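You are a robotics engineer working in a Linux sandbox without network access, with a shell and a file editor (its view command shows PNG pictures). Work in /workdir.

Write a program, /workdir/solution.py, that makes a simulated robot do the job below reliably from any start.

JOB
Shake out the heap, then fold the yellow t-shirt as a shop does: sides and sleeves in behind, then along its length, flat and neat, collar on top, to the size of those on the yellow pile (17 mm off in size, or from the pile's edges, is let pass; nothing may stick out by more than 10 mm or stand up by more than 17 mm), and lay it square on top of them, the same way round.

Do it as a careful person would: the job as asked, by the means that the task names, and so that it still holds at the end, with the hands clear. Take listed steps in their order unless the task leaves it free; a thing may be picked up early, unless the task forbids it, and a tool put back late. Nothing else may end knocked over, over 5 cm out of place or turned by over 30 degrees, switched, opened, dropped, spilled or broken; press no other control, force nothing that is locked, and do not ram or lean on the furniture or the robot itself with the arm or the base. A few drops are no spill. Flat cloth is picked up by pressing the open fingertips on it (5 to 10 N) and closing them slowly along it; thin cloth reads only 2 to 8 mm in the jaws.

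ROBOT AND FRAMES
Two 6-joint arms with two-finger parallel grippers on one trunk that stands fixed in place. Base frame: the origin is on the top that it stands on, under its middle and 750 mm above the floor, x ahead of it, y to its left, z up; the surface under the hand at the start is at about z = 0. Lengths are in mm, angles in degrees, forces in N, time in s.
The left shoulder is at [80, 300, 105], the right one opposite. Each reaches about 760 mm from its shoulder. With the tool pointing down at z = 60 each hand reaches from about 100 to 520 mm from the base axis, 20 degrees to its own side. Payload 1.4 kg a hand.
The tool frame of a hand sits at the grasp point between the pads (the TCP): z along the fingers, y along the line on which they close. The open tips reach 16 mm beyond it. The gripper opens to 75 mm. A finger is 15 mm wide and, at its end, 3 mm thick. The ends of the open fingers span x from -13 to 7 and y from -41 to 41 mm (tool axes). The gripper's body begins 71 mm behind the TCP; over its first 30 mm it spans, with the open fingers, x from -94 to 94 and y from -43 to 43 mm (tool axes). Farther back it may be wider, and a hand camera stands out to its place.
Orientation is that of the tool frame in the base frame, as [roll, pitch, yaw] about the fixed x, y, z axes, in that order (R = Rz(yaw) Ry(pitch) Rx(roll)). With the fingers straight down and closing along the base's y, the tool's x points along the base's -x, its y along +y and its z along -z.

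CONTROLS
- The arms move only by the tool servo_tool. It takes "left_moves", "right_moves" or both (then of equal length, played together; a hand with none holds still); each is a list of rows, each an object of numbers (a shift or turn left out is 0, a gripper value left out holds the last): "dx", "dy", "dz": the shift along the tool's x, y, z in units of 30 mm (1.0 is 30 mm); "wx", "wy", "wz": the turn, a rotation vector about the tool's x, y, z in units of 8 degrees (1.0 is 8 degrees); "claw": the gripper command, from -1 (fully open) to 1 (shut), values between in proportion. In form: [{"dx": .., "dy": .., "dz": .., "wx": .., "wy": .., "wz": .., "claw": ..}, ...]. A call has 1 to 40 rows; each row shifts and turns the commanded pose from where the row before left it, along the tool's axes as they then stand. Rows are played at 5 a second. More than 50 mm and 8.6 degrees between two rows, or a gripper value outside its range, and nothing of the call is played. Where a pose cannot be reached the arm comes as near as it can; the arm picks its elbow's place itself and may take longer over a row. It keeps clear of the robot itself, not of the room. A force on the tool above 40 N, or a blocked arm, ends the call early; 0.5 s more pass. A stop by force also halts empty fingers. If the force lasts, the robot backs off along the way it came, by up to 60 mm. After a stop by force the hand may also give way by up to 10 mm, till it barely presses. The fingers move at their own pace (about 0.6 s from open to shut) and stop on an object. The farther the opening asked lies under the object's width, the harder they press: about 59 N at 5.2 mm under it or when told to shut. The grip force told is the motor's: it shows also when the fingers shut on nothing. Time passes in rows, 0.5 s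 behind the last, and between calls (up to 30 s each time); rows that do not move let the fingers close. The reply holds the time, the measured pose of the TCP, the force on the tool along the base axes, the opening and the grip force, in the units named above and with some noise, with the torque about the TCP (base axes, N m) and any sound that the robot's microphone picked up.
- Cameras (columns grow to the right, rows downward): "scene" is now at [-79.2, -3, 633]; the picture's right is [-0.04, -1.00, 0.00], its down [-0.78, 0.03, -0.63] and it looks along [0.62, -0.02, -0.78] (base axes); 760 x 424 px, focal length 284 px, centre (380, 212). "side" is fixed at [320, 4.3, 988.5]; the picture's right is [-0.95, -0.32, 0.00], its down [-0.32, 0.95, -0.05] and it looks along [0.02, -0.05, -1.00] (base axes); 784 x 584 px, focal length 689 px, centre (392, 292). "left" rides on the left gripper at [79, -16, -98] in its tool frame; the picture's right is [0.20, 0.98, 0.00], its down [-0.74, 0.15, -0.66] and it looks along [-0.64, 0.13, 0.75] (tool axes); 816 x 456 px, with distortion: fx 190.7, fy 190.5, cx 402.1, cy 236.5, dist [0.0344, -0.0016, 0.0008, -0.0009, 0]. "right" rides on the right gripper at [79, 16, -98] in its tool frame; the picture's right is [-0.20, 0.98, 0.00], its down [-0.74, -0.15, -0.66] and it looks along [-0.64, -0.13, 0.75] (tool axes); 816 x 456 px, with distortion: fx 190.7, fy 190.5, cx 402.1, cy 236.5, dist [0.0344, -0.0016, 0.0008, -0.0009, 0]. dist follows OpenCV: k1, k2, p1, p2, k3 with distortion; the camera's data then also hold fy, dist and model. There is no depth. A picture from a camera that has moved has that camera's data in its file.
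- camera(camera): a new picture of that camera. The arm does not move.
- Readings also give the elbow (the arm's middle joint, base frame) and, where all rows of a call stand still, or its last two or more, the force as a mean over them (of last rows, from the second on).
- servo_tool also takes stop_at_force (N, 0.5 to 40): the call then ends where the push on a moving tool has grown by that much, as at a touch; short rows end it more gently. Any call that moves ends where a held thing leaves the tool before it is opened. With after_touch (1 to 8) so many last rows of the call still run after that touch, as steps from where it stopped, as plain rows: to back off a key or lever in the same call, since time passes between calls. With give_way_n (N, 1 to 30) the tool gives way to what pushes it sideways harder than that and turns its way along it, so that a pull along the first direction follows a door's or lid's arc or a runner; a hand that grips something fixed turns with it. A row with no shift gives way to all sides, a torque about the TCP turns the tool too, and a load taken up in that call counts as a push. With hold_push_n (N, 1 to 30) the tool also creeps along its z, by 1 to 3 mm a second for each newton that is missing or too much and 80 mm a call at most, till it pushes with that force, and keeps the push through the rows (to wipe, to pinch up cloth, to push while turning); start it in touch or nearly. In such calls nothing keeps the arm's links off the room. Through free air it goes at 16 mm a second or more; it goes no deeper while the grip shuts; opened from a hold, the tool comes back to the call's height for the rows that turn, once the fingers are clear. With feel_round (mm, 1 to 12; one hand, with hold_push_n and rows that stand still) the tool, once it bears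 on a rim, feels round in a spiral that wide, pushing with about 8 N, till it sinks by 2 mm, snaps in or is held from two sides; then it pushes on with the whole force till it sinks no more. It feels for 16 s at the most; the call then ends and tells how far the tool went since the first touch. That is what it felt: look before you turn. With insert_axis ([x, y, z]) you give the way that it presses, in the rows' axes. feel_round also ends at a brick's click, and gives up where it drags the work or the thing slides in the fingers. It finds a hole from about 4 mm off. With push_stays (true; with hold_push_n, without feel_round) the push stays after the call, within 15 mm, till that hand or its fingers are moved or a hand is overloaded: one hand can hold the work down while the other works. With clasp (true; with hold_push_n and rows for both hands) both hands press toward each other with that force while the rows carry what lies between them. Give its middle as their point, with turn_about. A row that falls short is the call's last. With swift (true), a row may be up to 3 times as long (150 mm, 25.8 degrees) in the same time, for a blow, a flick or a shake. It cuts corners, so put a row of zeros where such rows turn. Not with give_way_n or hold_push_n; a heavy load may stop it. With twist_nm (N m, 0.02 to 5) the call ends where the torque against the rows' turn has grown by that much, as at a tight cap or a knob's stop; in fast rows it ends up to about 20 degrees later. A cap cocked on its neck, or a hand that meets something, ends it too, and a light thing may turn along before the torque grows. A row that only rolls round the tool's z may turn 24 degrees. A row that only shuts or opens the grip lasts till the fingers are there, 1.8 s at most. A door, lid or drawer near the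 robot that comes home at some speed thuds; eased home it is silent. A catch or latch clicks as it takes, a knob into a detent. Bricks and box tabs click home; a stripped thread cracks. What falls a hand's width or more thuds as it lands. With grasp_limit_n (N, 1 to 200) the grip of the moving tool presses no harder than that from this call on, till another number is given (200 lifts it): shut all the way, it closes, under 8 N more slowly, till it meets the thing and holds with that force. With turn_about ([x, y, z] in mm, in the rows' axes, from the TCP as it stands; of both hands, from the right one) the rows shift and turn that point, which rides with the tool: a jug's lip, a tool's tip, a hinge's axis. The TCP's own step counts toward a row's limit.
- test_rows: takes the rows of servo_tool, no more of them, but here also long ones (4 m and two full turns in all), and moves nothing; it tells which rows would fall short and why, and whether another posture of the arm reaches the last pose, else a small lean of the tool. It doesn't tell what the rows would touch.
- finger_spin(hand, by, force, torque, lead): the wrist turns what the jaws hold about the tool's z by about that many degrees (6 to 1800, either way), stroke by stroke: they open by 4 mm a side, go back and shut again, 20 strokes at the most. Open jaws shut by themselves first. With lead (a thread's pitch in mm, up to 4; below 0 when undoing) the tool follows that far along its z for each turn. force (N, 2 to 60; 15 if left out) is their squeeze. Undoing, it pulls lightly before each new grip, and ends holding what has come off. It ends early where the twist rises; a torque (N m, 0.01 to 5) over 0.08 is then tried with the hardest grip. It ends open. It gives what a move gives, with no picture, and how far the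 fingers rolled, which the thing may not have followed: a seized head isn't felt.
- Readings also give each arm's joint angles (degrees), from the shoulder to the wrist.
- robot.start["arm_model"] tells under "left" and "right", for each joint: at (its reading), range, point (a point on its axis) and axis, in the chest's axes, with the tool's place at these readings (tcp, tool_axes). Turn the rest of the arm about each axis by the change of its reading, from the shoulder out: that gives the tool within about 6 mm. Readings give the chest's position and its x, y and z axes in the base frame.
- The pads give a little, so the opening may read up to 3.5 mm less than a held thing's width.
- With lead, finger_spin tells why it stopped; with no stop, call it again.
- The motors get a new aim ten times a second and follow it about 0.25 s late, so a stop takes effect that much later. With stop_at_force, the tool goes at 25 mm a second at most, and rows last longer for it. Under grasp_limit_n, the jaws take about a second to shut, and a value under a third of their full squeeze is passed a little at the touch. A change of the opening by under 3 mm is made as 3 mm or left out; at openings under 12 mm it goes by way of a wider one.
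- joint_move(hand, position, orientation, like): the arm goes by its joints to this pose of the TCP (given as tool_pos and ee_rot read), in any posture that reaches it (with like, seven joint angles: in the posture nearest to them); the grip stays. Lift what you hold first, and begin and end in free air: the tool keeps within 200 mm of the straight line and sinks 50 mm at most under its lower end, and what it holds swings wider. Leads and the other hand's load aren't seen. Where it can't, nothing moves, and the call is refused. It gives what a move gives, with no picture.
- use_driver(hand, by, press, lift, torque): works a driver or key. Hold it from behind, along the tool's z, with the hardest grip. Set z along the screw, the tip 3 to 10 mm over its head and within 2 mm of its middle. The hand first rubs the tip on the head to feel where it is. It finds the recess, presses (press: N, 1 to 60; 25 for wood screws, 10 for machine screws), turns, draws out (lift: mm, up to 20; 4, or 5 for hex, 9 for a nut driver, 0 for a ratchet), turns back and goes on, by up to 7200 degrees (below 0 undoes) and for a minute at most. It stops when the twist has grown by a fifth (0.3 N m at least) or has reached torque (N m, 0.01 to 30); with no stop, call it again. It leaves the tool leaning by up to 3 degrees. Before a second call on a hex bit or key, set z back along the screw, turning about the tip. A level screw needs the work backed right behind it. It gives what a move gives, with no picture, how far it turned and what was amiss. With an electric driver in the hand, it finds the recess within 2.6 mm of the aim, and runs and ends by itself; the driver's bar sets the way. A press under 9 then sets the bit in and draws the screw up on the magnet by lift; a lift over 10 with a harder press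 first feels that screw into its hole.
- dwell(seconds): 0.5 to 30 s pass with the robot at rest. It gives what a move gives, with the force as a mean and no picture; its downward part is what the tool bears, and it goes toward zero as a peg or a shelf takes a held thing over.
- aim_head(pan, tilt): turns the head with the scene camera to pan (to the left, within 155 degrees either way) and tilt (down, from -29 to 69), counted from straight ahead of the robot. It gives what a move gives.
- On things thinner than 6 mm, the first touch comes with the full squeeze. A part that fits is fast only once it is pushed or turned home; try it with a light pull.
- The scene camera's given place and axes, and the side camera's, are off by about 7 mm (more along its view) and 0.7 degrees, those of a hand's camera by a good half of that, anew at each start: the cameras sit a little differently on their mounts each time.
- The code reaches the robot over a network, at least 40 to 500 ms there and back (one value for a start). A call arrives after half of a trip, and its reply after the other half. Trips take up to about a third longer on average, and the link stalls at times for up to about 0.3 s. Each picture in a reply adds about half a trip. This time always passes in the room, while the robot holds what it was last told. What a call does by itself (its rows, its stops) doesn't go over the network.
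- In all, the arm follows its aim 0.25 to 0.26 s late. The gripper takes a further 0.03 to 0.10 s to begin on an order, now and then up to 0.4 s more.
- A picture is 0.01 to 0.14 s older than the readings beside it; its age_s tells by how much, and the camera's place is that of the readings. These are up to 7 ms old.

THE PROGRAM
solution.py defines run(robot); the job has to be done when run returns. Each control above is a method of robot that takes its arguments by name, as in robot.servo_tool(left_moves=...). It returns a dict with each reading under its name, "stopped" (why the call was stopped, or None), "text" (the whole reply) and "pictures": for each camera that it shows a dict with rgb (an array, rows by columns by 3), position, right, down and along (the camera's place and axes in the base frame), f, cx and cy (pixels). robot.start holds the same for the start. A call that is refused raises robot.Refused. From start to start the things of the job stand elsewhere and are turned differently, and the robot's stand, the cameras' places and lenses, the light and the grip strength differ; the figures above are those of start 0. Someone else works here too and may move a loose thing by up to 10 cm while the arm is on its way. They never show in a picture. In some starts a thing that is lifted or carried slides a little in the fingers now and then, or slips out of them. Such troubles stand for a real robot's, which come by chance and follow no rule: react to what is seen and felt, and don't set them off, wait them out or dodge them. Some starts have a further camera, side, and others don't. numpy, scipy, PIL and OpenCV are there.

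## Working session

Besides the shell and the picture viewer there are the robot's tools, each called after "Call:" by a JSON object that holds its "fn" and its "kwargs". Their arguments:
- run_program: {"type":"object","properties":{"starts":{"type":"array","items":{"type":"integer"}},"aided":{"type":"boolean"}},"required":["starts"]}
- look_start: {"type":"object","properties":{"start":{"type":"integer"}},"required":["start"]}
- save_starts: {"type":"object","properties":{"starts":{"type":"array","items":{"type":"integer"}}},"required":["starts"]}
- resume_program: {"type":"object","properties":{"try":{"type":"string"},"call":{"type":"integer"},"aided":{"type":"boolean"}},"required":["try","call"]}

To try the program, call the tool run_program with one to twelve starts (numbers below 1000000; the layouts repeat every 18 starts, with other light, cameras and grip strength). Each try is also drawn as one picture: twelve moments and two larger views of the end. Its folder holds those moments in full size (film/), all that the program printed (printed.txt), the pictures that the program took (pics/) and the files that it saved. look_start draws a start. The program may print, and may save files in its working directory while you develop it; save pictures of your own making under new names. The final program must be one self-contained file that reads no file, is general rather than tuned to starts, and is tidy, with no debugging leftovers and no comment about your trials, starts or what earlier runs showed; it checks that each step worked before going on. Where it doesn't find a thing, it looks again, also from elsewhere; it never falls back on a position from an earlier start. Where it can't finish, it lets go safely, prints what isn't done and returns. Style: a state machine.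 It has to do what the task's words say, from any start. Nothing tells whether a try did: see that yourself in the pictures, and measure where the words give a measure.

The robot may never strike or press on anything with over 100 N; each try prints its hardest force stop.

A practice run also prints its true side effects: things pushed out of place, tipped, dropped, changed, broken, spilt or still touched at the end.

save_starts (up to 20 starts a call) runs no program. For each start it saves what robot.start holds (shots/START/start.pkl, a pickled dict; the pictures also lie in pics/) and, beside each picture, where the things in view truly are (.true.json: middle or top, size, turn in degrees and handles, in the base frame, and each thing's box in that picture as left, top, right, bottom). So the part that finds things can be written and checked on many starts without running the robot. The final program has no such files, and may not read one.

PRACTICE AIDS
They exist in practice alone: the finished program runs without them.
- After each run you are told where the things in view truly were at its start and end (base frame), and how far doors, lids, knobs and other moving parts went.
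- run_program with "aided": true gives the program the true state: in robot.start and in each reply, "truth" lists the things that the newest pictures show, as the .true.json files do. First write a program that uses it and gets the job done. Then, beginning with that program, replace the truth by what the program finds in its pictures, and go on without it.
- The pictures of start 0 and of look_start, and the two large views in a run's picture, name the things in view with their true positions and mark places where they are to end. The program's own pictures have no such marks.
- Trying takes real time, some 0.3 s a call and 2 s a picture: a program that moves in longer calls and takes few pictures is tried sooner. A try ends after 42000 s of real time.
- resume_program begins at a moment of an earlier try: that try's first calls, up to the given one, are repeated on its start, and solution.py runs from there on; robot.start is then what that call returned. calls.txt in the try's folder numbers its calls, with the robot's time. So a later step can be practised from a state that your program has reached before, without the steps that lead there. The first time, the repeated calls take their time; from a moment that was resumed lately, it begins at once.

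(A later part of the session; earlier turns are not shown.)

```bash
cd /workdir; cat src/d_skills.py
```

```text
# ------------------------------------------------------------------ skills

TOUCH, RIM_LEAN = 21.0, 16.0
CAMERA = np.array([79.0, -16.0, -98.0])


class Spot:
    """A place to pinch, as the head's camera sees it, with the hand's attitude and opening."""

    def __init__(self, xy, att, gap):
        self.xy, self.att, self.gap = np.asarray(xy, float), att, gap


def facing(frame, hand, twist, forward, inward=0.0):
    """A hand's attitude in a frame: turned toward the other hand, its fingertips swung forward and inward."""
    return np.append(turn2(frame.heading) @ [forward, -SIDE[hand] * inward], frame.heading - SIDE[hand] * twist)


class Skills:
    """Looking, pinching, shaking, laying down and sliding the tray."""

    def __init__(self, robot):
        self.robot, self.arms = robot, Arms(robot)
        self.head = None
        self.work = Frame((0, 0))
        self.edges = []
        self.pile = self.pile_size = self.home = None
        self.offset = {hand: np.zeros(2) for hand in HANDS}

    # Looking

    def picture(self, camera):
        return View(self.robot.camera(camera=camera)["pictures"][camera])

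    def look(self, pan, tilt):
        if self.head != (round(pan), tilt):
            self.head = (round(pan), tilt)
            self.arms.reading = self.robot.aim_head(pan=self.head[0], tilt=tilt)
        return self.picture("scene")

    def look_at_shirt(self, tilt=57, aside=0):
        view = self.look(bearing(self.work.place([400, 0])) + aside, tilt)
        corners = self.pile.box(*self.pile_size / 2 + 12)
        view.ignore(np.concatenate([raised(corners, 0.0), raised(corners, PILE_TOP)]))
        return view

    def look_at_hanging(self, hands):
        middle = np.mean([self.arms.tcp(hand) for hand in hands], 0)
        return hanging(self.look_at_shirt(45), Frame(middle, self.work.heading), (-240.0, 240.0), middle[2])

    def room_on_table(self, xy):
        return min(offset - np.max(np.asarray(xy) @ normal) for normal, offset in self.edges)

    def behind_fingers(self, hand, view, points):
        frame, tcp = self.arms.frame(hand), self.arms.tcp(hand)
        eye, rays = (view.position - tcp) @ frame, (points - view.position) @ frame
        crossing = eye + rays * ((7.0 - eye[0]) / np.minimum(rays[..., 0], -1e-3))[..., None]
        out, back = abs(crossing[..., 1]) - self.arms.opening(hand) / 2, TIP - crossing[..., 2]
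        return (back > -7) & (out < 9 + 0.8 * back) & ((out > -7 - 0.1 * back) | (back > 50))

    def match(self, hand, scene, xy, heights):
        """Matches the cloth round a place in the hand's picture to the head's, and keeps the offset between them."""
        view, step, reach = self.picture(hand), 1.5, 22
        wide = raster(*[(-(40 + reach) * step, (40.5 + reach) * step)] * 2, step)
        near, shifts = wide[reach:-reach, reach:-reach], wide[40:-40, 40:-40]
        weight, seen, expected = np.exp(-(near ** 2).sum(-1) / (2 * 33.0 ** 2)), 1.0, 1.0
        for z in heights:
            points = raised(xy + self.offset[hand] + near, z)
            weight *= view.covers(points) & ~self.behind_fingers(hand, view, points)
            seen = np.minimum(seen, 2 * view.sample(view.cloth, points) - 1)
            expected = np.minimum(expected, 2 * scene.sample(scene.cloth, raised(xy + wide, z)) - 1)
        seen = seen * weight / max(weight.sum(), 1.0)
        score = cv2.matchTemplate(expected.astype(np.float32), seen.astype(np.float32), cv2.TM_CCORR)
        best = np.unravel_index(np.argmax(score - 0.05 * (shifts ** 2).sum(-1) / 20.0 ** 2), score.shape)
        if score[best] < 0.6 or abs(shifts[best]).max() > (reach - 1) * step:
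            raise Trouble("the cloth is no longer where it was seen")
        self.offset[hand] = self.offset[hand] - shifts[best]

    # Handling cloth

    def rest(self, hands=HANDS, high=False):
        x, z = (270.0, 400.0) if high else (330.0, 230.0)
        return Leg({hand: self.arms.goal(hand, np.array([x, SIDE[hand] * 320, z])) for hand in hands}, free=True)

    def shifted(self, hands, by, gap=None):
        return {hand: Goal(by=by, gap=gap) for hand in hands}

    def abreast(self, u, half, z, v=0.0, turn=0.0, rise=0.0):
        """A leg for both hands to the two sides of a place, turned about it or with the left one raised."""
        frame = self.work.moved(u, v, turn)
        return Leg({hand: self.arms.goal(hand, frame.point(0, SIDE[hand] * half, z + SIDE[hand] * rise)) for hand in HANDS})

    def along_hem(self, u, half, z, lean, twist=90.0, **pace):
        """A leg for hands that hold the hem flat between their pads."""
        return Leg({hand: Goal(self.work.point(u, SIDE[hand] * half, z), facing(self.work, hand, twist, lean))
                    for hand in HANDS}, **pace)

    def over(self, spots, z, gap=None, **pace):
        return Leg({hand: Goal(at(spot.xy + self.offset[hand], z), spot.att, spot.gap if gap is None else gap, True)
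                    for hand, spot in spots.items()}, **pace)

    def sight(self, spots, scene, hover, heights):
        """Brings the hands over their spots and has their cameras check them."""
        self.arms.move([Leg({hand: Goal(at(spot.xy + self.offset[hand], hover + 45), spot.att, spot.gap)
                             for hand, spot in spots.items()}, free=True), self.over(spots, hover)])
        for hand, spot in spots.items():
            self.match(hand, scene, spot.xy, heights)

    def pinch(self, spots, scene, hover=48.0, heights=(4.0,)):
        """Presses the open fingertips down, undoes the slide that the soft arm makes in doing so, and shuts them."""
        arms = self.arms
        self.sight(spots, scene, hover, heights)
        give = {hand: np.linalg.norm(spot.xy - shoulder(hand)[:2]) / 20 - 2 for hand, spot in spots.items()}
        arms.move([self.over(spots, hover - 14, pace=22),
                   Leg({hand: Goal(at(spot.xy + self.offset[hand], TOUCH - give[hand]), firm=True)
                        for hand, spot in spots.items()}, pace=8)])
        arms.move([Leg({hand: Goal(by=(arms.pos[hand] - arms.tcp(hand)) * [1, 1, -1] - give[hand] * UP, firm=True)
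                        for hand in spots}, pace=8),
                   Leg({hand: Goal(gap=0.0, firm=True) for hand in spots}, rows=2)])
        self.check_grip(spots)

    def take(self, find_spots, **options):
        """Looks, pinches the spots that find_spots gives for the picture, and tries anew if that fails."""
        self.offset = {hand: np.clip(offset, -18, 18) for hand, offset in self.offset.items()}
        for tries_left in (2, 1, 0):
            scene = self.look_at_shirt()
            spots = find_spots(scene)
            try:
                self.pinch(spots, scene, **options)
                return spots
            except Trouble as trouble:
                log('=   retry', trouble)
                self.offset.update({hand: np.zeros(2) for hand in spots})
                self.arms.move(self.release(spots) + [self.rest(spots)])
                if not tries_left:
                    raise

    def spots(self, frame, wishes, gap, play=45.0):
        """The spots for hands that are to pinch at (u, v, heading) of a frame."""
        places = {hand: frame.place(wish[:2]) for hand, wish in wishes.items()}
        atts = self.arms.stance({hand: (places[hand] + self.offset[hand], frame.heading + wish[2])
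                                 for hand, wish in wishes.items()}, play)
        return {hand: Spot(places[hand], atts[hand], gap) for hand in wishes}

    def tip_spot(self, hand, shape, way):
        """The spot at which the fingers straddle the tip of the cloth that points farthest in a direction."""
        tip = shape.tip(way)
        inward = shape.inward(tip)
        straight = bearing(radial(hand, self.work.place(tip))) - self.work.heading
        heading = straight + np.clip(wrap(2 * (bearing(inward) - straight)) / 2, -45, 45)
        return self.spots(self.work, {hand: (*(tip + 18 * inward), heading)}, 42.0)

    def arcs(self, ends, bow):
        """The legs that turn pinched edges over, each on a bow from where it lies to its end, a place and attitude."""
        def on_bow(hand, angle):
            start, (end, att), share = at(self.arms.pos[hand], TIP), ends[hand], (1 - np.cos(angle)) / 2
            height = bow * np.linalg.norm(end[:2] - start[:2]) / 2
            return Goal(start + (end - start) * share + height * np.sin(angle) * UP,
                        self.arms.att[hand] + (att - self.arms.att[hand]) * share)

        return [Leg({hand: on_bow(hand, angle) for hand in ends}, pace=34) for angle in np.radians([25, 55, 90, 125, 155, 180])]

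    def check_grip(self, hands):
        if min(self.arms.opening(hand) for hand in hands) < 0.7:
            raise Trouble("the fingers hold nothing")

    def release(self, hands, gap=30.0, rise=65.0, away=(0.0, 0.0)):
        return [Leg({hand: Goal(gap=gap) for hand in hands}), Leg({hand: Goal(by=at(away, rise)) for hand in hands})]

    def smooth_off(self, heading):
        """The legs that let go of an edge which stands in the jaws, and stroke it over in a direction."""
        way = direction(heading)
        return [Leg(self.shifted(HANDS, at(9 * way, 0.0), 22.0), rows=2), Leg(self.shifted(HANDS, at(22 * way, 14.0)), pace=18),
                Leg(self.shifted(HANDS, 55 * UP))]

    def shake(self, hands, stroke=100.0, times=2):
        arms = self.arms
        tops = {hand: arms.pos[hand].copy() for hand in hands}
        arms.play({hand: [arms.row_to(hand, tops[hand] - drop * UP, arms.att[hand], 0.0)
                          for drop in (stroke, 0.0) * times] for hand in hands}, swift=True)
        self.check_grip(hands)

    def tauten(self, limit, step=20.0):
        """Parts the hands till the cloth between them pulls; returns half of its span."""
        def half(place):
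            return (self.work.local(place("left"))[1] - self.work.local(place("right"))[1]) / 2

        def part(by):
            way = at(direction(self.work.heading + 90), 0.0)
            self.arms.move([Leg({hand: Goal(self.arms.pos[hand] + SIDE[hand] * by * way) for hand in HANDS})])

        while half(self.arms.pos.get) - half(self.arms.tcp) < 7 and half(self.arms.pos.get) < limit:
            part(step)
        strain = half(self.arms.pos.get) - half(self.arms.tcp)
        if strain > 13:
            part(7 - strain)
        self.check_grip(HANDS)
        return half(self.arms.tcp)

    def holding_hands(self):
        return [hand for hand in HANDS if self.arms.gap[hand] == 0 and self.arms.opening(hand) > 0.7]

    def let_go(self):
        """Lowers what is held to the middle of the table, opens the hands and withdraws them."""
        arms = self.arms
        aloft = [hand for hand in self.holding_hands() if arms.pos[hand][2] > 110]
        idle = [hand for hand in HANDS if hand not in aloft]

        def lowered():
            shift = self.work.place([340, 0]) - np.mean([arms.pos[hand][:2] for hand in aloft], 0)
            return [Leg({hand: arms.goal(hand, at(arms.pos[hand][:2] + shift, 140)) for hand in aloft})]

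        steps = [lambda: self.release(idle)] * bool(idle) + [lambda hand=hand: [self.rest([hand])] for hand in idle]
        steps += [lowered, lambda: self.release(aloft, 45)[:1], lambda: [self.rest(aloft)]] * bool(aloft)
        for legs in steps:
            try:
                arms.move(legs(), grasp_limit_n=200)
            except (Trouble, self.robot.Refused):
                continue

    # The tray

    def find_pile(self):
        """Finds the bare pile: where it was last, or else anywhere on the table."""
        self.arms.move([self.rest(high=True)])
        pans = [] if self.pile is None else [bearing(self.pile.origin + [80, 0])]
        for pan in pans + [-35, 0, 35, -70, 70]:
            view = self.look(pan, 54)
            guess = pile_guess(view)
            if guess is not None and view.covers(raised(guess.box(150, 125), RIM_TOP)).all():
                found = Folded(view, guess, (PILE_TOP - 6, RIM_TOP))
                self.pile = found.frame
                return view, found
        raise Trouble("the yellow pile is not seen")

    def camera_goal(self, hand, eye, att):
        """The goal that puts a hand's camera at a place."""
        return Goal(eye - tool_frame(att[:2], att[2]) @ (CAMERA * [1, SIDE[hand], 1]), att, OPEN_GAP)

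    def inspect(self):
        """Looks at the pile from straight above with the right hand, and along its top with the left."""
        above = self.camera_goal("right", at(self.pile.origin, 300), facing(self.pile, "right", 90, 30, -14))
        self.arms.move([Leg({"right": above})])
        from_above = self.picture("right")
        way = radial("left", self.pile.origin)
        level = self.camera_goal("left", at(self.pile.origin - 260 * way, 86), attitude(bearing(way), 70))
        self.arms.move([self.rest(["right"], high=True), Leg({"left": Goal(level.pos + 90 * UP, level.att, OPEN_GAP)}), Leg({"left": level})])
        from_level = self.picture("left")
        self.arms.move([Leg(self.shifted(["left"], 90 * UP)), self.rest(["left"], high=True)])
        return from_above, from_level

    def rim_goal(self, pile, z, out=0.0, gap=None):
        place = pile.point(0, -self.pile_size[1] / 2 - TRAY_MARGIN - out, z)
        att = self.arms.leaned_clear("right", at(place, max(z, 70)), facing(pile, "right", 0, 0, RIM_LEAN), direction(pile.heading))
        return {"right": Goal(place, att, gap, z < 70)}

    def slide_tray(self, target):
        """Takes the tray by the middle of its right rim and slides it till the pile is at the target."""
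        arms, pile = self.arms, Frame(self.pile.origin + self.offset["right"], self.pile.heading)
        arms.move([Leg(self.rim_goal(pile, 150, 10, 22.0)), Leg(self.rim_goal(pile, 66, 6))])
        view = self.picture("right")
        rim = pile.moved(0, -self.pile_size[1] / 2 - TRAY_MARGIN)
        grid = raster((-90.0, 0.0), (-45.0, 45.0), 1.0)
        tray = pieces(view.shows(view.dark, raised(rim.place(grid), RIM_TOP)), 300)
        across = np.percentile(Shape(tray[0], grid).border(1, -1, -90, 0)[:, 1], 70) if tray else -np.inf
        if across < -40:
            raise Trouble("the tray's rim is not where it was seen")
        pile = pile.moved(0, across + 2)
        target = Frame(target.origin + pile.origin - self.pile.origin, target.heading)
        for aside in (0.0, -6.0, 6.0):
            arms.move([Leg(self.rim_goal(pile, 50, 6 + aside)), Leg(self.rim_goal(pile, 25, 6 + aside), pace=9)])
            if arms.tcp("right")[2] < 33:
                pile, target = pile.moved(0, -aside), target.moved(0, -aside)
                break
            arms.move([Leg(self.shifted(["right"], 28 * UP))])
        else:
            raise Trouble("the fingers do not get down round the tray's rim")
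        arms.move([Leg(self.rim_goal(pile, 25, 0, 0.0), rows=2)], grasp_limit_n=25)
        self.check_grip(["right"])
        self.home = self.home or self.pile
        arms.move([Leg(self.rim_goal(target, 26), pace=18)])
        arms.move([Leg(self.rim_goal(target, 26, 2, 16.0)), Leg(self.rim_goal(target, 60, 10), pace=20),
                   Leg(self.rim_goal(target, 150, 20))], grasp_limit_n=200)
        self.pile = Frame(target.origin - pile.origin + self.pile.origin, target.heading)
```

```bash
cd /workdir; cat src/e_job.py
```

```text
# ------------------------------------------------------------------ the job

PARKED, BESIDE = (310.0, -395.0), (372.0, -215.0)
HEM_GRIP = 70.0
MOST_REGRIPS, TIME_LIMIT = 14, 1500.0


class Spoilt(Trouble):
    """The shirt does not lie as a state needs it; it has to be shaken out anew."""


class Job(Skills):
    """The state machine. A state looks, checks what it finds, acts, and returns the next state."""

    def __init__(self, robot):
        super().__init__(robot)
        self.holder, self.holds_end, self.turned, self.regrips = "left", False, False, 0
        self.half_span, self.drape = 0.0, None
        self.hem = self.shirt = None
        self.sides_open = []
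        self.far_offset = dict(self.offset)

    def survey(self):
        self.edges = table_edges([self.look(pan, 52) for pan in (45, 0, -45)])
        self.arms.walls = [edge for edge in self.edges if abs(wrap(bearing(edge[0]) - 150)) < 90]
        return self.park_tray

    def park_tray(self):
        """Slides the tray out of the room that the spread shirt needs."""
        found = self.find_pile()[1]
        self.pile_size = np.array([found.length + 4, found.width])
        if self.work.local(self.pile.box(*self.pile_size / 2 + TRAY_MARGIN))[:, 1].max() < -228:
            return self.grab_heap
        self.slide_tray(self.work.moved(*PARKED))
        return self.park_tray

    # Shaking out

    def find_heap(self):
        for aside in (15, -25, 55):
            try:
                return lying(self.look_at_shirt(54, aside), Frame((0, 0)), (80, 640), (-480, 640), (55.0,), 4.0).core()
            except Trouble:
                continue
        raise Trouble("the heap is not seen")

    def grab_heap(self):
        arms = self.arms
        arms.move([self.rest(high=True)])
        place = self.find_heap()
        hand = "left" if place[1] > -130 else "right"
        arms.move([Leg({hand: arms.goal(hand, at(place, 230.0))}), Leg({hand: Goal(gap=OPEN_GAP)})])
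        place = place + lying(self.picture(hand), Frame(place), (-190, 190), (-190, 190), (55.0,), 4.0).core()
        for z in (76.0, 40.0, 4.0):
            arms.move([Leg({hand: Goal(gap=OPEN_GAP)}), Leg({hand: arms.goal(hand, at(place, z + 70))}),
                       Leg({hand: arms.goal(hand, at(place, z))}, pace=30), Leg({hand: Goal(gap=0.0)}, rows=2)])
            if arms.opening(hand) > 0.7:
                self.holder, self.holds_end, self.regrips = hand, False, 0
                return self.hang
        raise Trouble("the fingers got no hold of the heap")

    def dangling(self, hands, u, v, z):
        """A leg for the holder, at v on its own side, and for the other hand next to it."""
        places = {hand: (v, z) if hand == self.holder else (v - 130, max(z - 35, 50)) for hand in hands}
        return Leg({hand: self.arms.goal(hand, self.work.point(u, SIDE[self.holder] * v, z))
                    for hand, (v, z) in places.items()})

    def take_lowest(self, hands, keep):
        """Trails the lowest tip of the hanging shirt on the table, and has the hand that is not the holder take it."""
        side, taker = SIDE[self.holder], OTHER[self.holder]
        length = np.clip(self.arms.tcp(self.holder)[2] - self.look_at_hanging(hands).extent(1)[0], 200, 525)
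        keep = keep and length > (390 if len(hands) == 1 else 225)
        start = np.array([250.0, -80.0 if len(hands) == 1 else -10.0])
        legs = [self.dangling(hands, *start + share * ([425, 210] - start), max(length + z, 60))
                for share, z in ((0.0, 25), (0.62, -65), (1.0, -200))]
        letting_go = [hand for hand in hands if hand == taker or not keep]
        if not keep:
            legs.append(self.dangling(hands, 410, 200, 70))
        if letting_go:
            legs += self.release(letting_go, 45) + [self.rest(letting_go)]
        self.arms.move(legs)
        self.take(lambda scene: self.tip_spot(taker, lying(scene, self.work, (120, 480), (-220, 220)), (-1, -0.7 * side)))
        self.holder, self.holds_end = taker, True
        return self.stretch if keep else self.hang

    def hang(self):
        """Hangs the shirt from one hand and shakes it. What hangs lowest is a corner of the hem or a cuff."""
        hands, other = [self.holder], OTHER[self.holder]
        self.count_regrip()
        self.arms.move([Leg(self.shifted(hands, 60 * UP)),
                        Leg({**self.dangling(hands, 330, 40, 220).goals, **self.rest([other]).goals}),
                        self.dangling(hands, 330, 20, 550)])
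        self.shake(hands)
        return self.take_lowest(hands, self.holds_end)

    def stretch(self):
        """Pulls the shirt taut between the hands and shakes it."""
        lift = Leg({hand: Goal(by=np.array([0, SIDE[hand] * 25 * (self.arms.pos[OTHER[hand]][2] > 40), 70]))
                    for hand in HANDS if self.arms.pos[hand][2] < 40})
        self.arms.move([lift, self.abreast(380, 130, 240), self.abreast(400, 130, 490)])
        self.half_span = self.tauten(255)
        self.shake(HANDS)
        self.drape = self.look_at_hanging(HANDS)
        return self.choose_regrip

    def count_regrip(self):
        self.regrips += 1
        if self.regrips > MOST_REGRIPS:
            raise Spoilt("the shirt does not come open")

    def choose_regrip(self):
        """Where a whole edge hangs below, both hands take its corners; else one hand takes the lowest tip."""
        drape = self.drape
        self.count_regrip()
        self.turned = False
        if drape.depth > 190 + 3.5 * abs(drape.tilt) and 225 < drape.breadth < 335 and drape.overhang < 45:
            return self.lay_lower_edge
        apex = drape.tip((0, -1), 10.0)[0]
        if drape.depth < 300 and abs(apex) > 40:
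            self.holder = "right" if apex > 0 else "left"
        return self.trade

    def trade(self):
        """The holder keeps its grip, and the other hand gives up its own for the lowest tip."""
        self.arms.move([self.dangling(HANDS, 350, 65, 520)])
        return self.take_lowest(HANDS, True)

    def lay_lower_edge(self):
        """Levels the lower edge of the hanging shirt, and lays it on the table toward the robot."""
        half, rise = (self.half_span - 14) * direction(-np.clip(self.drape.tilt, -30, 30))
        self.arms.move([self.abreast(255, half, 460, rise=rise), Leg({}, rows=3)])
        drape = self.look_at_hanging(HANDS)
        v, z = turn2(drape.tilt) @ [drape.middle, -drape.depth]
        v, depth = np.clip(-v, -50, 50), np.clip(-z, 200, 430)
        self.arms.move([self.abreast(u, half, depth + z, v, rise=rise) for u, z in ((262, 42), (365, -20), (435, -115))]
                       + [self.abreast(400, min(half, 165), 50, v)] + self.release(HANDS, 40, 80) + [self.rest()])
        self.hem = self.work.moved(295, 0)
        return self.take_hem

    def turn_over(self):
        """Sets the hem down turned by a right angle, so that each hand can take the other's corner."""
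        way_down = ((380, 30, 450, -45), (370, 90, 380, -80), (350, 110, 190, -90), (305, -20, 40, -102))
        self.arms.move([self.abreast(u, self.half_span, z, v, turn) for u, v, z, turn in way_down]
                       + self.release(HANDS, 40, 80) + [self.rest()])
        self.hem, self.turned = self.work.moved(303, -30, 78), True
        return self.take_hem

    def hem_corners(self, scene):
        """The spots on the near edge of the cloth, just inside its corners, at which the fingers close across it."""
        shape = lying(scene, self.hem, (-130, 130), (-250, 250))
        left, right = (shape.tip((-1.7, side)) for side in (1, -1))
        turn = bearing(left - right) - 90
        if np.linalg.norm(left - right) < 200 or abs(turn) > 40:
            raise Spoilt("the hem does not lie open")
        frame = self.hem.moved(*(left + right) / 2, turn)
        shape = lying(scene, frame, (-90, 90), (-260, 260))
        wishes = {}
        for hand in HANDS:
            side = SIDE[hand]
            v = shape.edge(1, side, 10, 36)[0]
            u = shape.edge(0, -1, *sorted([v - 30 * side, v - 6 * side]))[0]
            wishes[hand] = (u + 5, v - 13 * side, -90 * side)
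        self.half_span = (wishes["left"][1] - wishes["right"][1]) / 2
        return self.spots(frame, wishes, 34.0)

    def take_hem(self):
        """Shakes the shirt by the corners of its near edge, and tells whether that is the hem, with the print to the robot."""
        self.take(self.hem_corners)
        log('=   hem half', I(self.half_span))
        if not 118 < self.half_span < 165:
            return self.stretch
        half = self.half_span = max(self.half_span + 4, 140)
        self.arms.move([Leg(self.shifted(HANDS, 70 * UP)), self.along_hem(380, half - 8, 240, 45),
                        self.along_hem(420, half, 490, 82)])
        self.shake(HANDS)
        self.drape = self.look_at_hanging(HANDS)
        if min(self.drape.depths()) > 335:
            print_depth = self.drape.print_depth()
            if print_depth is None and not self.turned:
                return self.turn_over
            if print_depth is not None and print_depth > 180:
                return self.spread
        return self.choose_regrip

    def spread(self):
        """Draws the shirt out over the table's edge, so that it lies face down with its hem toward the robot."""
        half = self.half_span
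        self.arms.move([self.along_hem(590, half, 460, 80), self.along_hem(590, half, 440, 78, rows=3),
                        self.along_hem(240, half, 118, 20, 62), self.along_hem(122, half - 2, 24, 20, 48, pace=30)]
                       + self.release(HANDS, 24, 70) + [self.rest()])
        self.hem = self.work.moved(115, 0)
        return self.check_spread

    def check_spread(self):
        shirt = Spread(self.look_at_shirt(), self.hem)
        sleeves = [SIDE[hand] * shirt.shape.tip((0, SIDE[hand]))[1] for hand in HANDS]
        if shirt.shape.print_area > 1500:
            raise Spoilt("the shirt lies face up")
        log('=   spread', I([shirt.length, shirt.half, *sleeves, shirt.frame.heading]), I(shirt.frame.origin))
        if shirt.half < 142 or min(sleeves) < shirt.half + 12 or abs(wrap(shirt.frame.heading - self.work.heading)) > 12:
            self.count_regrip()
            return self.take_hem
        self.shirt, self.sides_open = shirt.frame, list(HANDS)
        return self.fold_side

    # Folding

    def fold_side(self):
        """Turns one side in, by its cuff and its corner of the hem together."""
        own = self.sides_open[0]
        side, gap = SIDE[own], 30.0
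        outward = side * direction(self.shirt.heading + 90)

        def cuff_and_corner(scene):
            shape = lying(scene, self.shirt, (-40, 500), (-290, 290))
            border = shape.border(1, side, 220, 440)
            outer = border[side * border[:, 1] > (side * border[:, 1]).max() - 32]
            (u, v), corner = outer[len(outer) // 2], shape.edge(1, side, 20, 50)[0]
            return self.spots(self.shirt, {own: (u, v - 8 * side, 0.0), OTHER[own]: (32.0, corner - 6 * side, 0.0)}, gap, 20.0)

        ends = {}
        for hand, spot in self.take(cuff_and_corner).items():
            u, v = self.shirt.local(spot.xy)
            width = self.pile_size[1] + (-12 if hand == own else -26)
            place = self.shirt.place([u, side * (width + gap / 2) - v]) + self.offset[hand]
            ends[hand] = at(place, 28.0), spot.att + at(18 * outward, 0.0)
        self.far_offset[own] = self.offset[own]
        self.arms.move(self.arcs(ends, 0.92))
        self.check_grip(HANDS)
        self.arms.move(self.release(HANDS, 22, 60, -16 * outward) + [self.rest()])
        self.sides_open.pop(0)
        return self.fold_side if self.sides_open else self.fold_length

    def fold_length(self):
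        """Takes the hem, with the sides that are turned in on it, and lays it on the shoulders."""
        strips = []

        def hem(scene):
            strip = Spread(scene, self.shirt, 8.0)
            strips.append(strip)
            if strip.half > self.pile_size[1] / 2 + 15:
                raise Spoilt("the sides are not folded in")
            spots = {}
            for hand in HANDS:
                v = SIDE[hand] * HEM_GRIP
                u = strip.shape.edge(0, -1, v - 14, v + 10)[0]
                spots[hand] = Spot(strip.frame.place([u + 7, v]), facing(strip.frame, hand, 96, 2, 26), 34.0)
            return spots

        self.take(hem, heights=(4.0, 10.0))
        strip, frame = strips[-1], strips[-1].frame

        def carried(u, z, forward):
            return Leg({hand: Goal(at(frame.place([u, SIDE[hand] * HEM_GRIP]) + self.offset[hand], z),
                                   facing(frame, hand, 96, forward, 27)) for hand in HANDS}, pace=35)

        legs = [carried(22, 60, 6), carried(45, 150, 22), carried(56, 237, 40)]
        self.offset = dict(self.far_offset)
        self.arms.move(legs + [carried(140, 185, 20), carried(230, 125, 5), carried(268, 76, -5)])
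        self.check_grip(HANDS)
        scene = self.look_at_shirt()
        fold = lying(scene, frame, (40, 470), (-150, 150), (13.0,)).edge(0, -1, -60, 60)[0]
        neck = lying(scene, frame, (40, 470), (-150, 150)).edge(0, 1, -22, 22)[0]
        if self.room_on_table(frame.place([2 * self.pile_size[0] - 25, 0])) < 0:
            log('    overhang, seen neck', neck)
            neck = max(neck, 2 * self.pile_size[0] - 35)
        end = np.clip(268 + 2 * (neck - fold - self.pile_size[0] + 28), 300, 385)
        log('    fold neck end', I([fold, neck, end]), 'strip', I([strip.length, strip.half]))
        self.arms.move([carried(end - 14, 70, -3), carried(end, 48, 0)] + self.smooth_off(frame.heading) + [self.rest()])
        self.shirt = frame.moved(neck - 90, 0, 180)
        return self.check_folded

    def check_folded(self):
        bundle = Folded(self.look_at_shirt(), self.shirt, (4.0, 16.0))
        self.shirt = bundle.frame
        return self.fetch_tray

    # Stacking

    def fetch_tray(self):
        """Slides the tray next to the folded shirt, where both hands reach the pile."""
        self.find_pile()
        edge = self.work.local(self.shirt.box(*self.pile_size / 2))[:, 1].min()
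        target = self.work.moved(BESIDE[0], min(BESIDE[1], edge - 18 - TRAY_MARGIN - self.pile_size[1] / 2))
        if np.linalg.norm(self.pile.origin - target.origin) < 28 and abs(wrap(self.pile.heading - target.heading)) < 8:
            return self.stack
        self.slide_tray(target)
        return self.fetch_tray

    def stack(self):
        """Lifts the shirt by its fold, sets its collar on the pile's, and lays it over, face up."""
        arms = self.arms
        scene, pile = self.find_pile()
        self.inspect()
        half, inward = self.pile_size[1] / 2 - 14, 22.0

        def fold_spots(frame, z, forward):
            spots = {}
            for hand in HANDS:
                xy, att = frame.place([0, SIDE[hand] * half]), facing(frame, hand, 90, forward, inward)
                spots[hand] = Spot(xy, arms.leaned_clear(hand, at(xy + self.offset[hand], z), att, radial(hand, xy)), 42.0)
            return spots

        def holding(frame, offsets, u, z, forward, pace):
            return Leg({hand: Goal(at(frame.place([u, SIDE[hand] * (half + 7)]) + offsets[hand], z),
                                   facing(frame, hand, 90, forward, inward)) for hand in HANDS}, pace=pace)

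        hover = PILE_TOP + 55
        self.sight(fold_spots(pile.frame.moved(pile.length / 2 - 15, 0), hover, 0), scene, hover, (14.0, PILE_TOP - 6))
        offsets = dict(self.offset)
        arms.move([Leg(self.shifted(HANDS, 70 * UP)), self.rest()])
        lengths = []

        def fold_ends(scene):
            bundle = Folded(scene, self.shirt, (4.0, 16.0))
            self.shirt = bundle.frame
            lengths.append(bundle.length)
            return fold_spots(bundle.frame.moved(bundle.length / 2 - 8, 0, 180), TIP, 4)

        self.take(fold_ends, hover=62.0, heights=(8.0, 20.0))
        frame, end = self.shirt.moved(0, 0, 180), self.pile_size[0] / 2 - 42
        log('    bundle', lengths, end)
        arms.move([holding(frame, self.offset, -90, 50, 0, 25), holding(frame, self.offset, -20, 170, 15, 35),
                   holding(frame, self.offset, -50, 272, 42, 35), holding(pile.frame, offsets, -128, 270, 46, 30)])
        self.check_grip(HANDS)
        self.side()
        arms.move([holding(pile.frame, offsets, *step) for step in
                   ((-134, 246, 40, 25), (-126, 210, 30, 25), (-30, 160, 20, 30), (end - 36, 113, 12, 30), (end, 82, 10, 15))])
        self.check_grip(HANDS)
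        self.peek()
        arms.move(self.smooth_off(pile.frame.heading) + [self.rest(high=True)])
        return self.check_stack

    def check_stack(self):
        self.look(bearing(self.pile.origin + [80, 0]), 54)
        self.inspect()
        return self.return_tray

    def return_tray(self):
        if self.home is not None:
            self.slide_tray(self.home)
        self.arms.move([self.rest(high=True)])
        return None

    # Running

    def recover(self, state, trouble, failures):
        print(f"{state.__name__}: {trouble}")
        in_the_air = state in (self.hang, self.stretch, self.trade, self.lay_lower_edge, self.turn_over, self.take_hem,
                               self.spread)
        holding = self.holding_hands()
        if in_the_air and len(holding) == 1 and not isinstance(trouble, Spoilt):
            self.holder = holding[0]
            return self.hang
        self.let_go()
        if isinstance(trouble, Spoilt) or in_the_air or failures % 3 == 0:
            return self.park_tray
        return state

    def run(self):
        state, failures = self.survey, {}
        while state is not None and self.arms.reading["t"] < TIME_LIMIT:
            try:
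                state = self.step(state)
            except (Trouble, self.robot.Refused) as trouble:
                failures[state] = failures.get(state, 0) + 1
                state = self.recover(state, trouble, failures[state])

    def step(self, state):
        return state()
```

```bash
cd /workdir; cat devx.py; cat ov.py; cat sheet.py; cat pt.py; cat sl.sh; cat chk.py; ls runs | tail -30; ls runs/046_start126 runs/046_start126/film; ls runs/046_start126/pics | wc -l
```

```text
import time, os, builtins, glob, pickle, traceback
for _f in sorted(glob.glob('/workdir/src/[a-z]_*.py')): exec(compile(open(_f).read(),_f,'exec'))
np.set_printoptions(precision=1, suppress=True, linewidth=200)
def log(*a):
    with open('log.txt','a') as f: builtins.print(*a,file=f)
def variant(): return int(os.getcwd().split('start')[-1].split('_')[0])
def I(v): return np.round(v).astype(int).tolist()
class Spy:
    """logs every call of the robot"""
    def __init__(s,robot): s._r=robot; s.start=robot.start; s.Refused=robot.Refused; s.t0=time.time(); s.truth=robot.start.get('truth'); s.tag=''; s.arms=None; s.n=0; s.cpu=0; s.t=0
    def thing(s,name):
        for t in s.truth or []:
            if t['name']==name: return t
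    def shirt(s): return s.thing('yellow t-shirt')
    def __getattr__(s,name):
        f=getattr(s._r,name)
        def g(**k):
            cpu=time.process_time()-s.cpu; r=f(**k); s.n+=1; s.cpu=time.process_time(); s.t=r.get('t',s.t)
            if r.get('truth'): s.truth=r['truth']
            o=f" #{s.n} [{time.time()-s.t0:.0f}s t={r.get('t','')}] {'' if name=='servo_tool' else name} {k.get('camera','')}{s.tag} {r['stopped'] or ''}"; s.tag=''
            if name=='servo_tool':
                for h in HANDS:
                    if h+'_moves' in k:
                        p=np.array(r[h+'_tool_pos']); o+=f" | {h[0]}{len(k[h+'_moves'])} {I(p)}"+(f" e{I(p-s.arms.pos[h])} a{I(s.arms.att[h])}" if s.arms else '')+f" F{I(r[h+'_wrist_force'])} g{r[h+'_finger_gap']}/{r[h+'_grip_force']:.0f}"
                ex=[l for l in r['text'].split('\n') if not l.startswith(('stops so far','t:','left_','right_','chest','head pan','left joints allow','right joints allow'))]
                if ex: o+="\n   >> "+" / ".join(ex)[:400]
            t=s.shirt()
            if t and name=='camera' and k['camera'] in ('scene','side'): o+=f" {I(t['own_corners'])} n{I(t['neck'])} open {t['lies_open']} top {t['top_z']}"
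            log(o.replace(', ',',')); return r
        return g
def slot(n):
    """a distinct number for each of the runs started together"""
    for i in range(n):
        try:
            os.close(os.open(f'/workdir/slots/{i}',os.O_CREAT|os.O_EXCL)); return i
        except FileExistsError: pass
    return 0

class Stop(Exception): pass
SIDE_AFTER=('check_spread','fold_length','check_folded','check_stack')
class Dev(Job):
    """the job with logging; stops before a named state or after so many troubles"""
    stop_at=None; max_troubles=3; limit=330; unfold_limit=1e9
    def __init__(s,robot):
        r=Spy(robot); super().__init__(r); r.arms=s.arms; s.r=r; s.troubles=0
    def step(s,state):
        n=state.__name__; log(f'= {n} t={s.r.t} #{s.r.n}')
        if n in SIDE_AFTER: s.side()
        if n==s.stop_at or s.r.t>s.limit or (s.r.t>s.unfold_limit and n in ('hang','trade','grab_heap')): raise Stop()
        return state()
    def side(s):
        try: s.r.camera(camera='side')
        except s.r.Refused: pass
    def peek(s,hands=False):
        s.side(); s.r.camera(camera='scene')
        if hands: s.r.camera(camera='left'); s.r.camera(camera='right')
    def recover(s,state,trouble,k):
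        log('= TROUBLE',type(trouble).__name__,trouble,'| line',[f.name for f in traceback.extract_tb(trouble.__traceback__)][3:]); s.troubles+=1
        if s.troubles>=s.max_troubles: raise Stop()
        return super().recover(state,trouble,k)
    def look_at_hanging(s,hands):
        sh=super().look_at_hanging(hands); log(f'=   hang area {sh.area/1000:.0f}k print {sh.print_area:.0f} at {I(sh.marks.mean(0)) if len(sh.marks) else None} depths {I(sh.depths())} half {s.half_span:.0f} tilt/dep/w/over/mid {I([sh.tilt,sh.depth,sh.breadth,sh.overhang,sh.middle])}'); return sh
    def match(s,hand,scene,xy,z):
        super().match(hand,scene,xy,z); log(f'    match {hand} {I(xy)} offset {I(s.offset[hand])}')
    def go(s,first=None):
        if first: s.survey=getattr(s,first)
        try: s.run()
        except Stop: log('= STOP')
        except Exception: log('= CRASH',traceback.format_exc())
        log(f'= END t={s.r.t} real {time.time()-s.r.t0:.0f}')
def resumed(robot,pile=(337,-446,6)):
    j=Dev(robot); j.pile=Frame(pile[:2],pile[2]); j.pile_size=np.array([224,186.])
    j.edges=[(direction(a),o) for a,o in ((0,555),(90,425),(180,200),(-90,900))]; j.arms.walls=j.edges[1:3]
    return j
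def guarded(f):
    def g(robot):
        try: f(robot)
        except Exception: log('= CRASH',traceback.format_exc())
    return g
def resumed_from(robot,run):
    """a Dev whose table edges and pile come from the pictures of an earlier run"""
    import sys; sys.path.insert(0,'/workdir')
    from vis import load
    j=Dev(robot); fs=sorted(glob.glob(f'/workdir/runs/{run}/pics/*_scene.png')); fs=[f for f in fs if '000_' not in f]
    j.edges=table_edges([View(load(f)) for f in fs[:3]]); j.arms.walls=[e for e in j.edges if abs(wrap(bearing(e[0])-150))<90]
    n=sum(l.startswith('= park_tray') for l in open(f'/workdir/runs/{run}/log.txt'))
    for k,f in enumerate(fs[3:3+min(n,2)]):
        v=View(load(f)); g=pile_guess(v); found=Folded(v,g,(PILE_TOP-6,RIM_TOP)); j.pile=found.frame; j.pile_size=np.array([found.length+4,found.width])
        if k==0 and n>1: j.home=j.pile
    log('edges',[(round(bearing(e[0])),e[1]) for e in j.edges],'pile',I(j.pile.origin),round(j.pile.heading),j.pile_size)
    return j
import sys,glob,re
for d in sorted(glob.glob(f'runs/{sys.argv[1]}_start*'),key=lambda d:int(d.split('start')[-1])):
    n=d.split('start')[-1]
    if len(sys.argv)>2 and n not in sys.argv[2].split(','): continue
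    o=['']
    for l in open(d+'/log.txt'):
        if not l.startswith('='): continue
        l=l[1:].strip()
        if l.startswith('hang area'):
            m=re.search(r'print (\d+).*half (\d+) tilt/dep/w/over/mid (.*)',l); t=eval(m[3])
            if o[-1].startswith(('hang','trade')): o[-1]+="(L%d)"%max(eval(re.search(r"depths (.*?])",l)[1]))
            else: o[-1]+=f'(h{m[2]} t{t[0]} d{t[1]} w{t[2]} o{t[3]}'+(' P' if int(m[1])>2000 else '')+')'
        elif l.startswith('TROUBLE'): o.append('!!'+l.split(' ',2)[2].split('|')[0].strip()[:28]+'!!')
        elif l.startswith('retry'): o.append('r:'+l.split()[2][:7])
        elif re.match(r'\w+ t=',l):
            s=l.split()[0]
            if s in ('choose_regrip','survey'): continue
            o.append(s+('@'+l.split('t=')[1].split('.')[0] if s in('grab_heap','spread','fold_side','take_hem','END','stack') else ''))
        else: o.append(l[:200])
    print(n,' '.join(o)); print()
"""sheet.py RUN what [starts] : what = hang (stretch/take_hem outlines) | state name (top views before pinches)"""
import sys; sys.path.insert(0,'/workdir')
exec(open('/workdir/devx.py').read())
from pics import *
def events(run,starts=None):
    for d in dirs(run):
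        n=int(d.split('start')[-1].split('_')[0])
        if starts and n not in starts: continue
        lines=open(d+'/log.txt').read().split('\n')
        for st,vis,cam,f,l in listing(d):
            i=lines.index(l.rstrip('\n'))
            P={}
            for q in range(i):
                for h,m in re.findall(r'\| ([lr])\d+ (\[[-\d,]+\])',lines[q]): P[h]=np.array(eval(m),float)
            m=re.search(r'(\[\[.*\]\]) n(\[.*?\])',l); C=np.array(eval(m[1])+[eval(m[2])],float) if m else None
            yield dict(n=n,st=st,vis=vis,cam=cam,f=f,P=P,C=C,after=lines[i+1:i+9],i=i,lines=lines)
def who(p,C):
    if C is None: return '?'
    dd=np.linalg.norm(C-p,axis=1); return ('K','k','C','c','N')[dd.argmin()]+(str(int(dd.min())) if dd.min()>30 else '')
def dots(im,C,fn):
    if C is None: return
    for c,t in zip(C,'KkCcN'):
        x,y=fn(c); cv2.putText(im,t,(int(x)-5,int(y)+5),0,0.6,(255,255,0) if t in 'Kk' else (255,0,255) if t in 'Cc' else (255,255,255),2)
if __name__=='__main__':
    run,what=sys.argv[1:3]; starts=[int(x) for x in sys.argv[3].split(',')] if len(sys.argv)>3 and sys.argv[3] else None
    cols=int(sys.argv[4]) if len(sys.argv)>4 else 6
    ims=[];lab=[]
    for e in events(run,starts):
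        if e['cam']!='scene': continue
        hang='hang area' in e['after'][0]
        if what=='hang' and hang and e['st'] not in ('hang','trade') and len(e['P'])==2:
            v=View(load(e['f'])); mid=(e['P']['l']+e['P']['r'])/2
            g=raster((-mid[2]-20,-mid[2]+480),(-280,280),2.0); pts=np.stack([np.full(g.shape[:2],mid[0]),-g[...,1],-g[...,0]],-1)
            im=np.clip(1.4*np.stack([v.sample(v.picture['rgb'][...,k],pts) for k in (2,1,0)],-1),0,255).astype(np.uint8)
            dots(im,e['C'],lambda c:((280-c[1])/2,(mid[2]+20-c[2])/2))
            ims.append(im); lab.append(f"{e['n']} {e['st'][:4]}{e['vis']} {who(e['P']['l'],e['C'])}-{who(e['P']['r'],e['C'])} h{(e['P']['l'][1]-e['P']['r'][1])/2:.0f}")
        elif what!='hang' and e['st'] in what.replace('hang1','hang').split(',') and not hang:
            if ims and lab[-1].startswith(f"{e['n']} {e['st'][:4]}{e['vis']} "): continue
            txt='\n'.join(e['after']); txt=txt.split('camera scene')[0]
            ms=[eval(m) for m in re.findall(r'match \w+ (\[[-\d, ]+\])',txt)]; off=re.findall(r'offset (\[[-\d, ]+\])',txt)
            im=np.clip(top(load(e['f']),(80,620),(-300,300),4,2.0,marks=ms)*1.2,0,255).astype(np.uint8)
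            dots(im,e['C'],lambda c:((300-c[1])/2,(620-c[0])/2))
            ims.append(im); lab.append(f"{e['n']} {e['st'][:4]}{e['vis']} "+''.join(off).replace(' ',''))
    if os.path.exists('v/a.png'): os.remove('v/a.png')
    montage(ims[:cols*6],cols,1500//cols,'v/a.png',lab); print(len(ims))
"""pt.py RUN cols name:xc:yc:z[:half] ... top views (or name@r0:r1:c0:c1 crops) -> v/a.png"""
import sys,os
from vis import *
from montage import montage
d=sorted(glob.glob('runs/'+sys.argv[1]))[-1]; ims=[]; labs=[]
for a in sys.argv[3:]:
    if '@' in a:
        n,r=a.split('@'); r0,r1,c0,c1=map(int,r.split(':')); f=sorted(glob.glob(f'{d}/pics/{n}*.png'))[0]
        ims.append(np.ascontiguousarray(load(f)['rgb'][r0:r1,c0:c1,::-1]))
    else:
        n,xc,yc,z,*r=a.split(':'); xc,yc,z=int(xc),int(yc),int(z); h=int(r[0]) if r else 170; f=sorted(glob.glob(f'{d}/pics/{n}*.png'))[0]
        ims.append(top(load(f),(xc-h,xc+h),(yc-h,yc+h),z,h/240))
    labs.append(f.split('/')[-1][:-4])
if os.path.exists('v/a.png'): os.remove('v/a.png')
montage(ims,int(sys.argv[2]),400,'v/a.png',labs)
cut -c1-${2:-210} runs/$1*/log.txt | grep -v "aim_head\|camera scene\|camera left\|camera right"; ls runs/$1*/pics | grep png | sed 's/.png//' | tr '\n' ' '
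import builtins,ast,glob
src=''.join(open(f).read() for f in sorted(glob.glob('/workdir/src/[a-z]_*.py')))
t=ast.parse(src); names={n.id for n in ast.walk(t) if isinstance(n,ast.Name) and isinstance(n.ctx,ast.Load)}
defs={n.id for n in ast.walk(t) if isinstance(n,ast.Name) and isinstance(n.ctx,ast.Store)}|{n.name for n in ast.walk(t) if isinstance(n,(ast.FunctionDef,ast.ClassDef,ast.ExceptHandler))}|{n.arg for n in ast.walk(t) if isinstance(n,ast.arg)}|{a.asname or a.name for n in ast.walk(t) if isinstance(n,(ast.Import,ast.ImportFrom)) for a in n.names}
print('undefined',names-defs-set(dir(builtins))); 
attrs={n.attr for n in ast.walk(t) if isinstance(n,ast.Attribute)}
selfl={n.attr for n in ast.walk(t) if isinstance(n,ast.Attribute) and isinstance(n.value,ast.Name) and n.value.id=='self' and isinstance(n.ctx,ast.Load)}
selfs={n.attr for n in ast.walk(t) if isinstance(n,ast.Attribute) and isinstance(n.ctx,ast.Store)}
print('self undefined',selfl-selfs-defs); print('unused',{d for d in defs if d} -names-attrs); print('long',[i+1 for i,l in enumerate(src.split('\n')) if len(l)>125])
043_start95
043_start96
043_start97
043_start98
043_start99
044_start108
044_start109
044_start110
044_start111
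044_start112
044_start113
044_start115
044_start117
044_start120
044_start122
044_start123
044_start125
045_start110
046_start126
046_start127
046_start129
046_start130
046_start131
046_start132
046_start134
046_start136
046_start137
046_start138
046_start139
046_start142
runs/046_start126:
calls.txt
film
film.png
log.txt
pics
printed.txt
solution.py

runs/046_start126/film:
00_0s.png
01_22s.png
02_51s.png
03_80s.png
04_103s.png
05_129s.png
06_167s.png
07_221s.png
08_247s.png
09_265s.png
10_293s.png
11_325s.png
128
```

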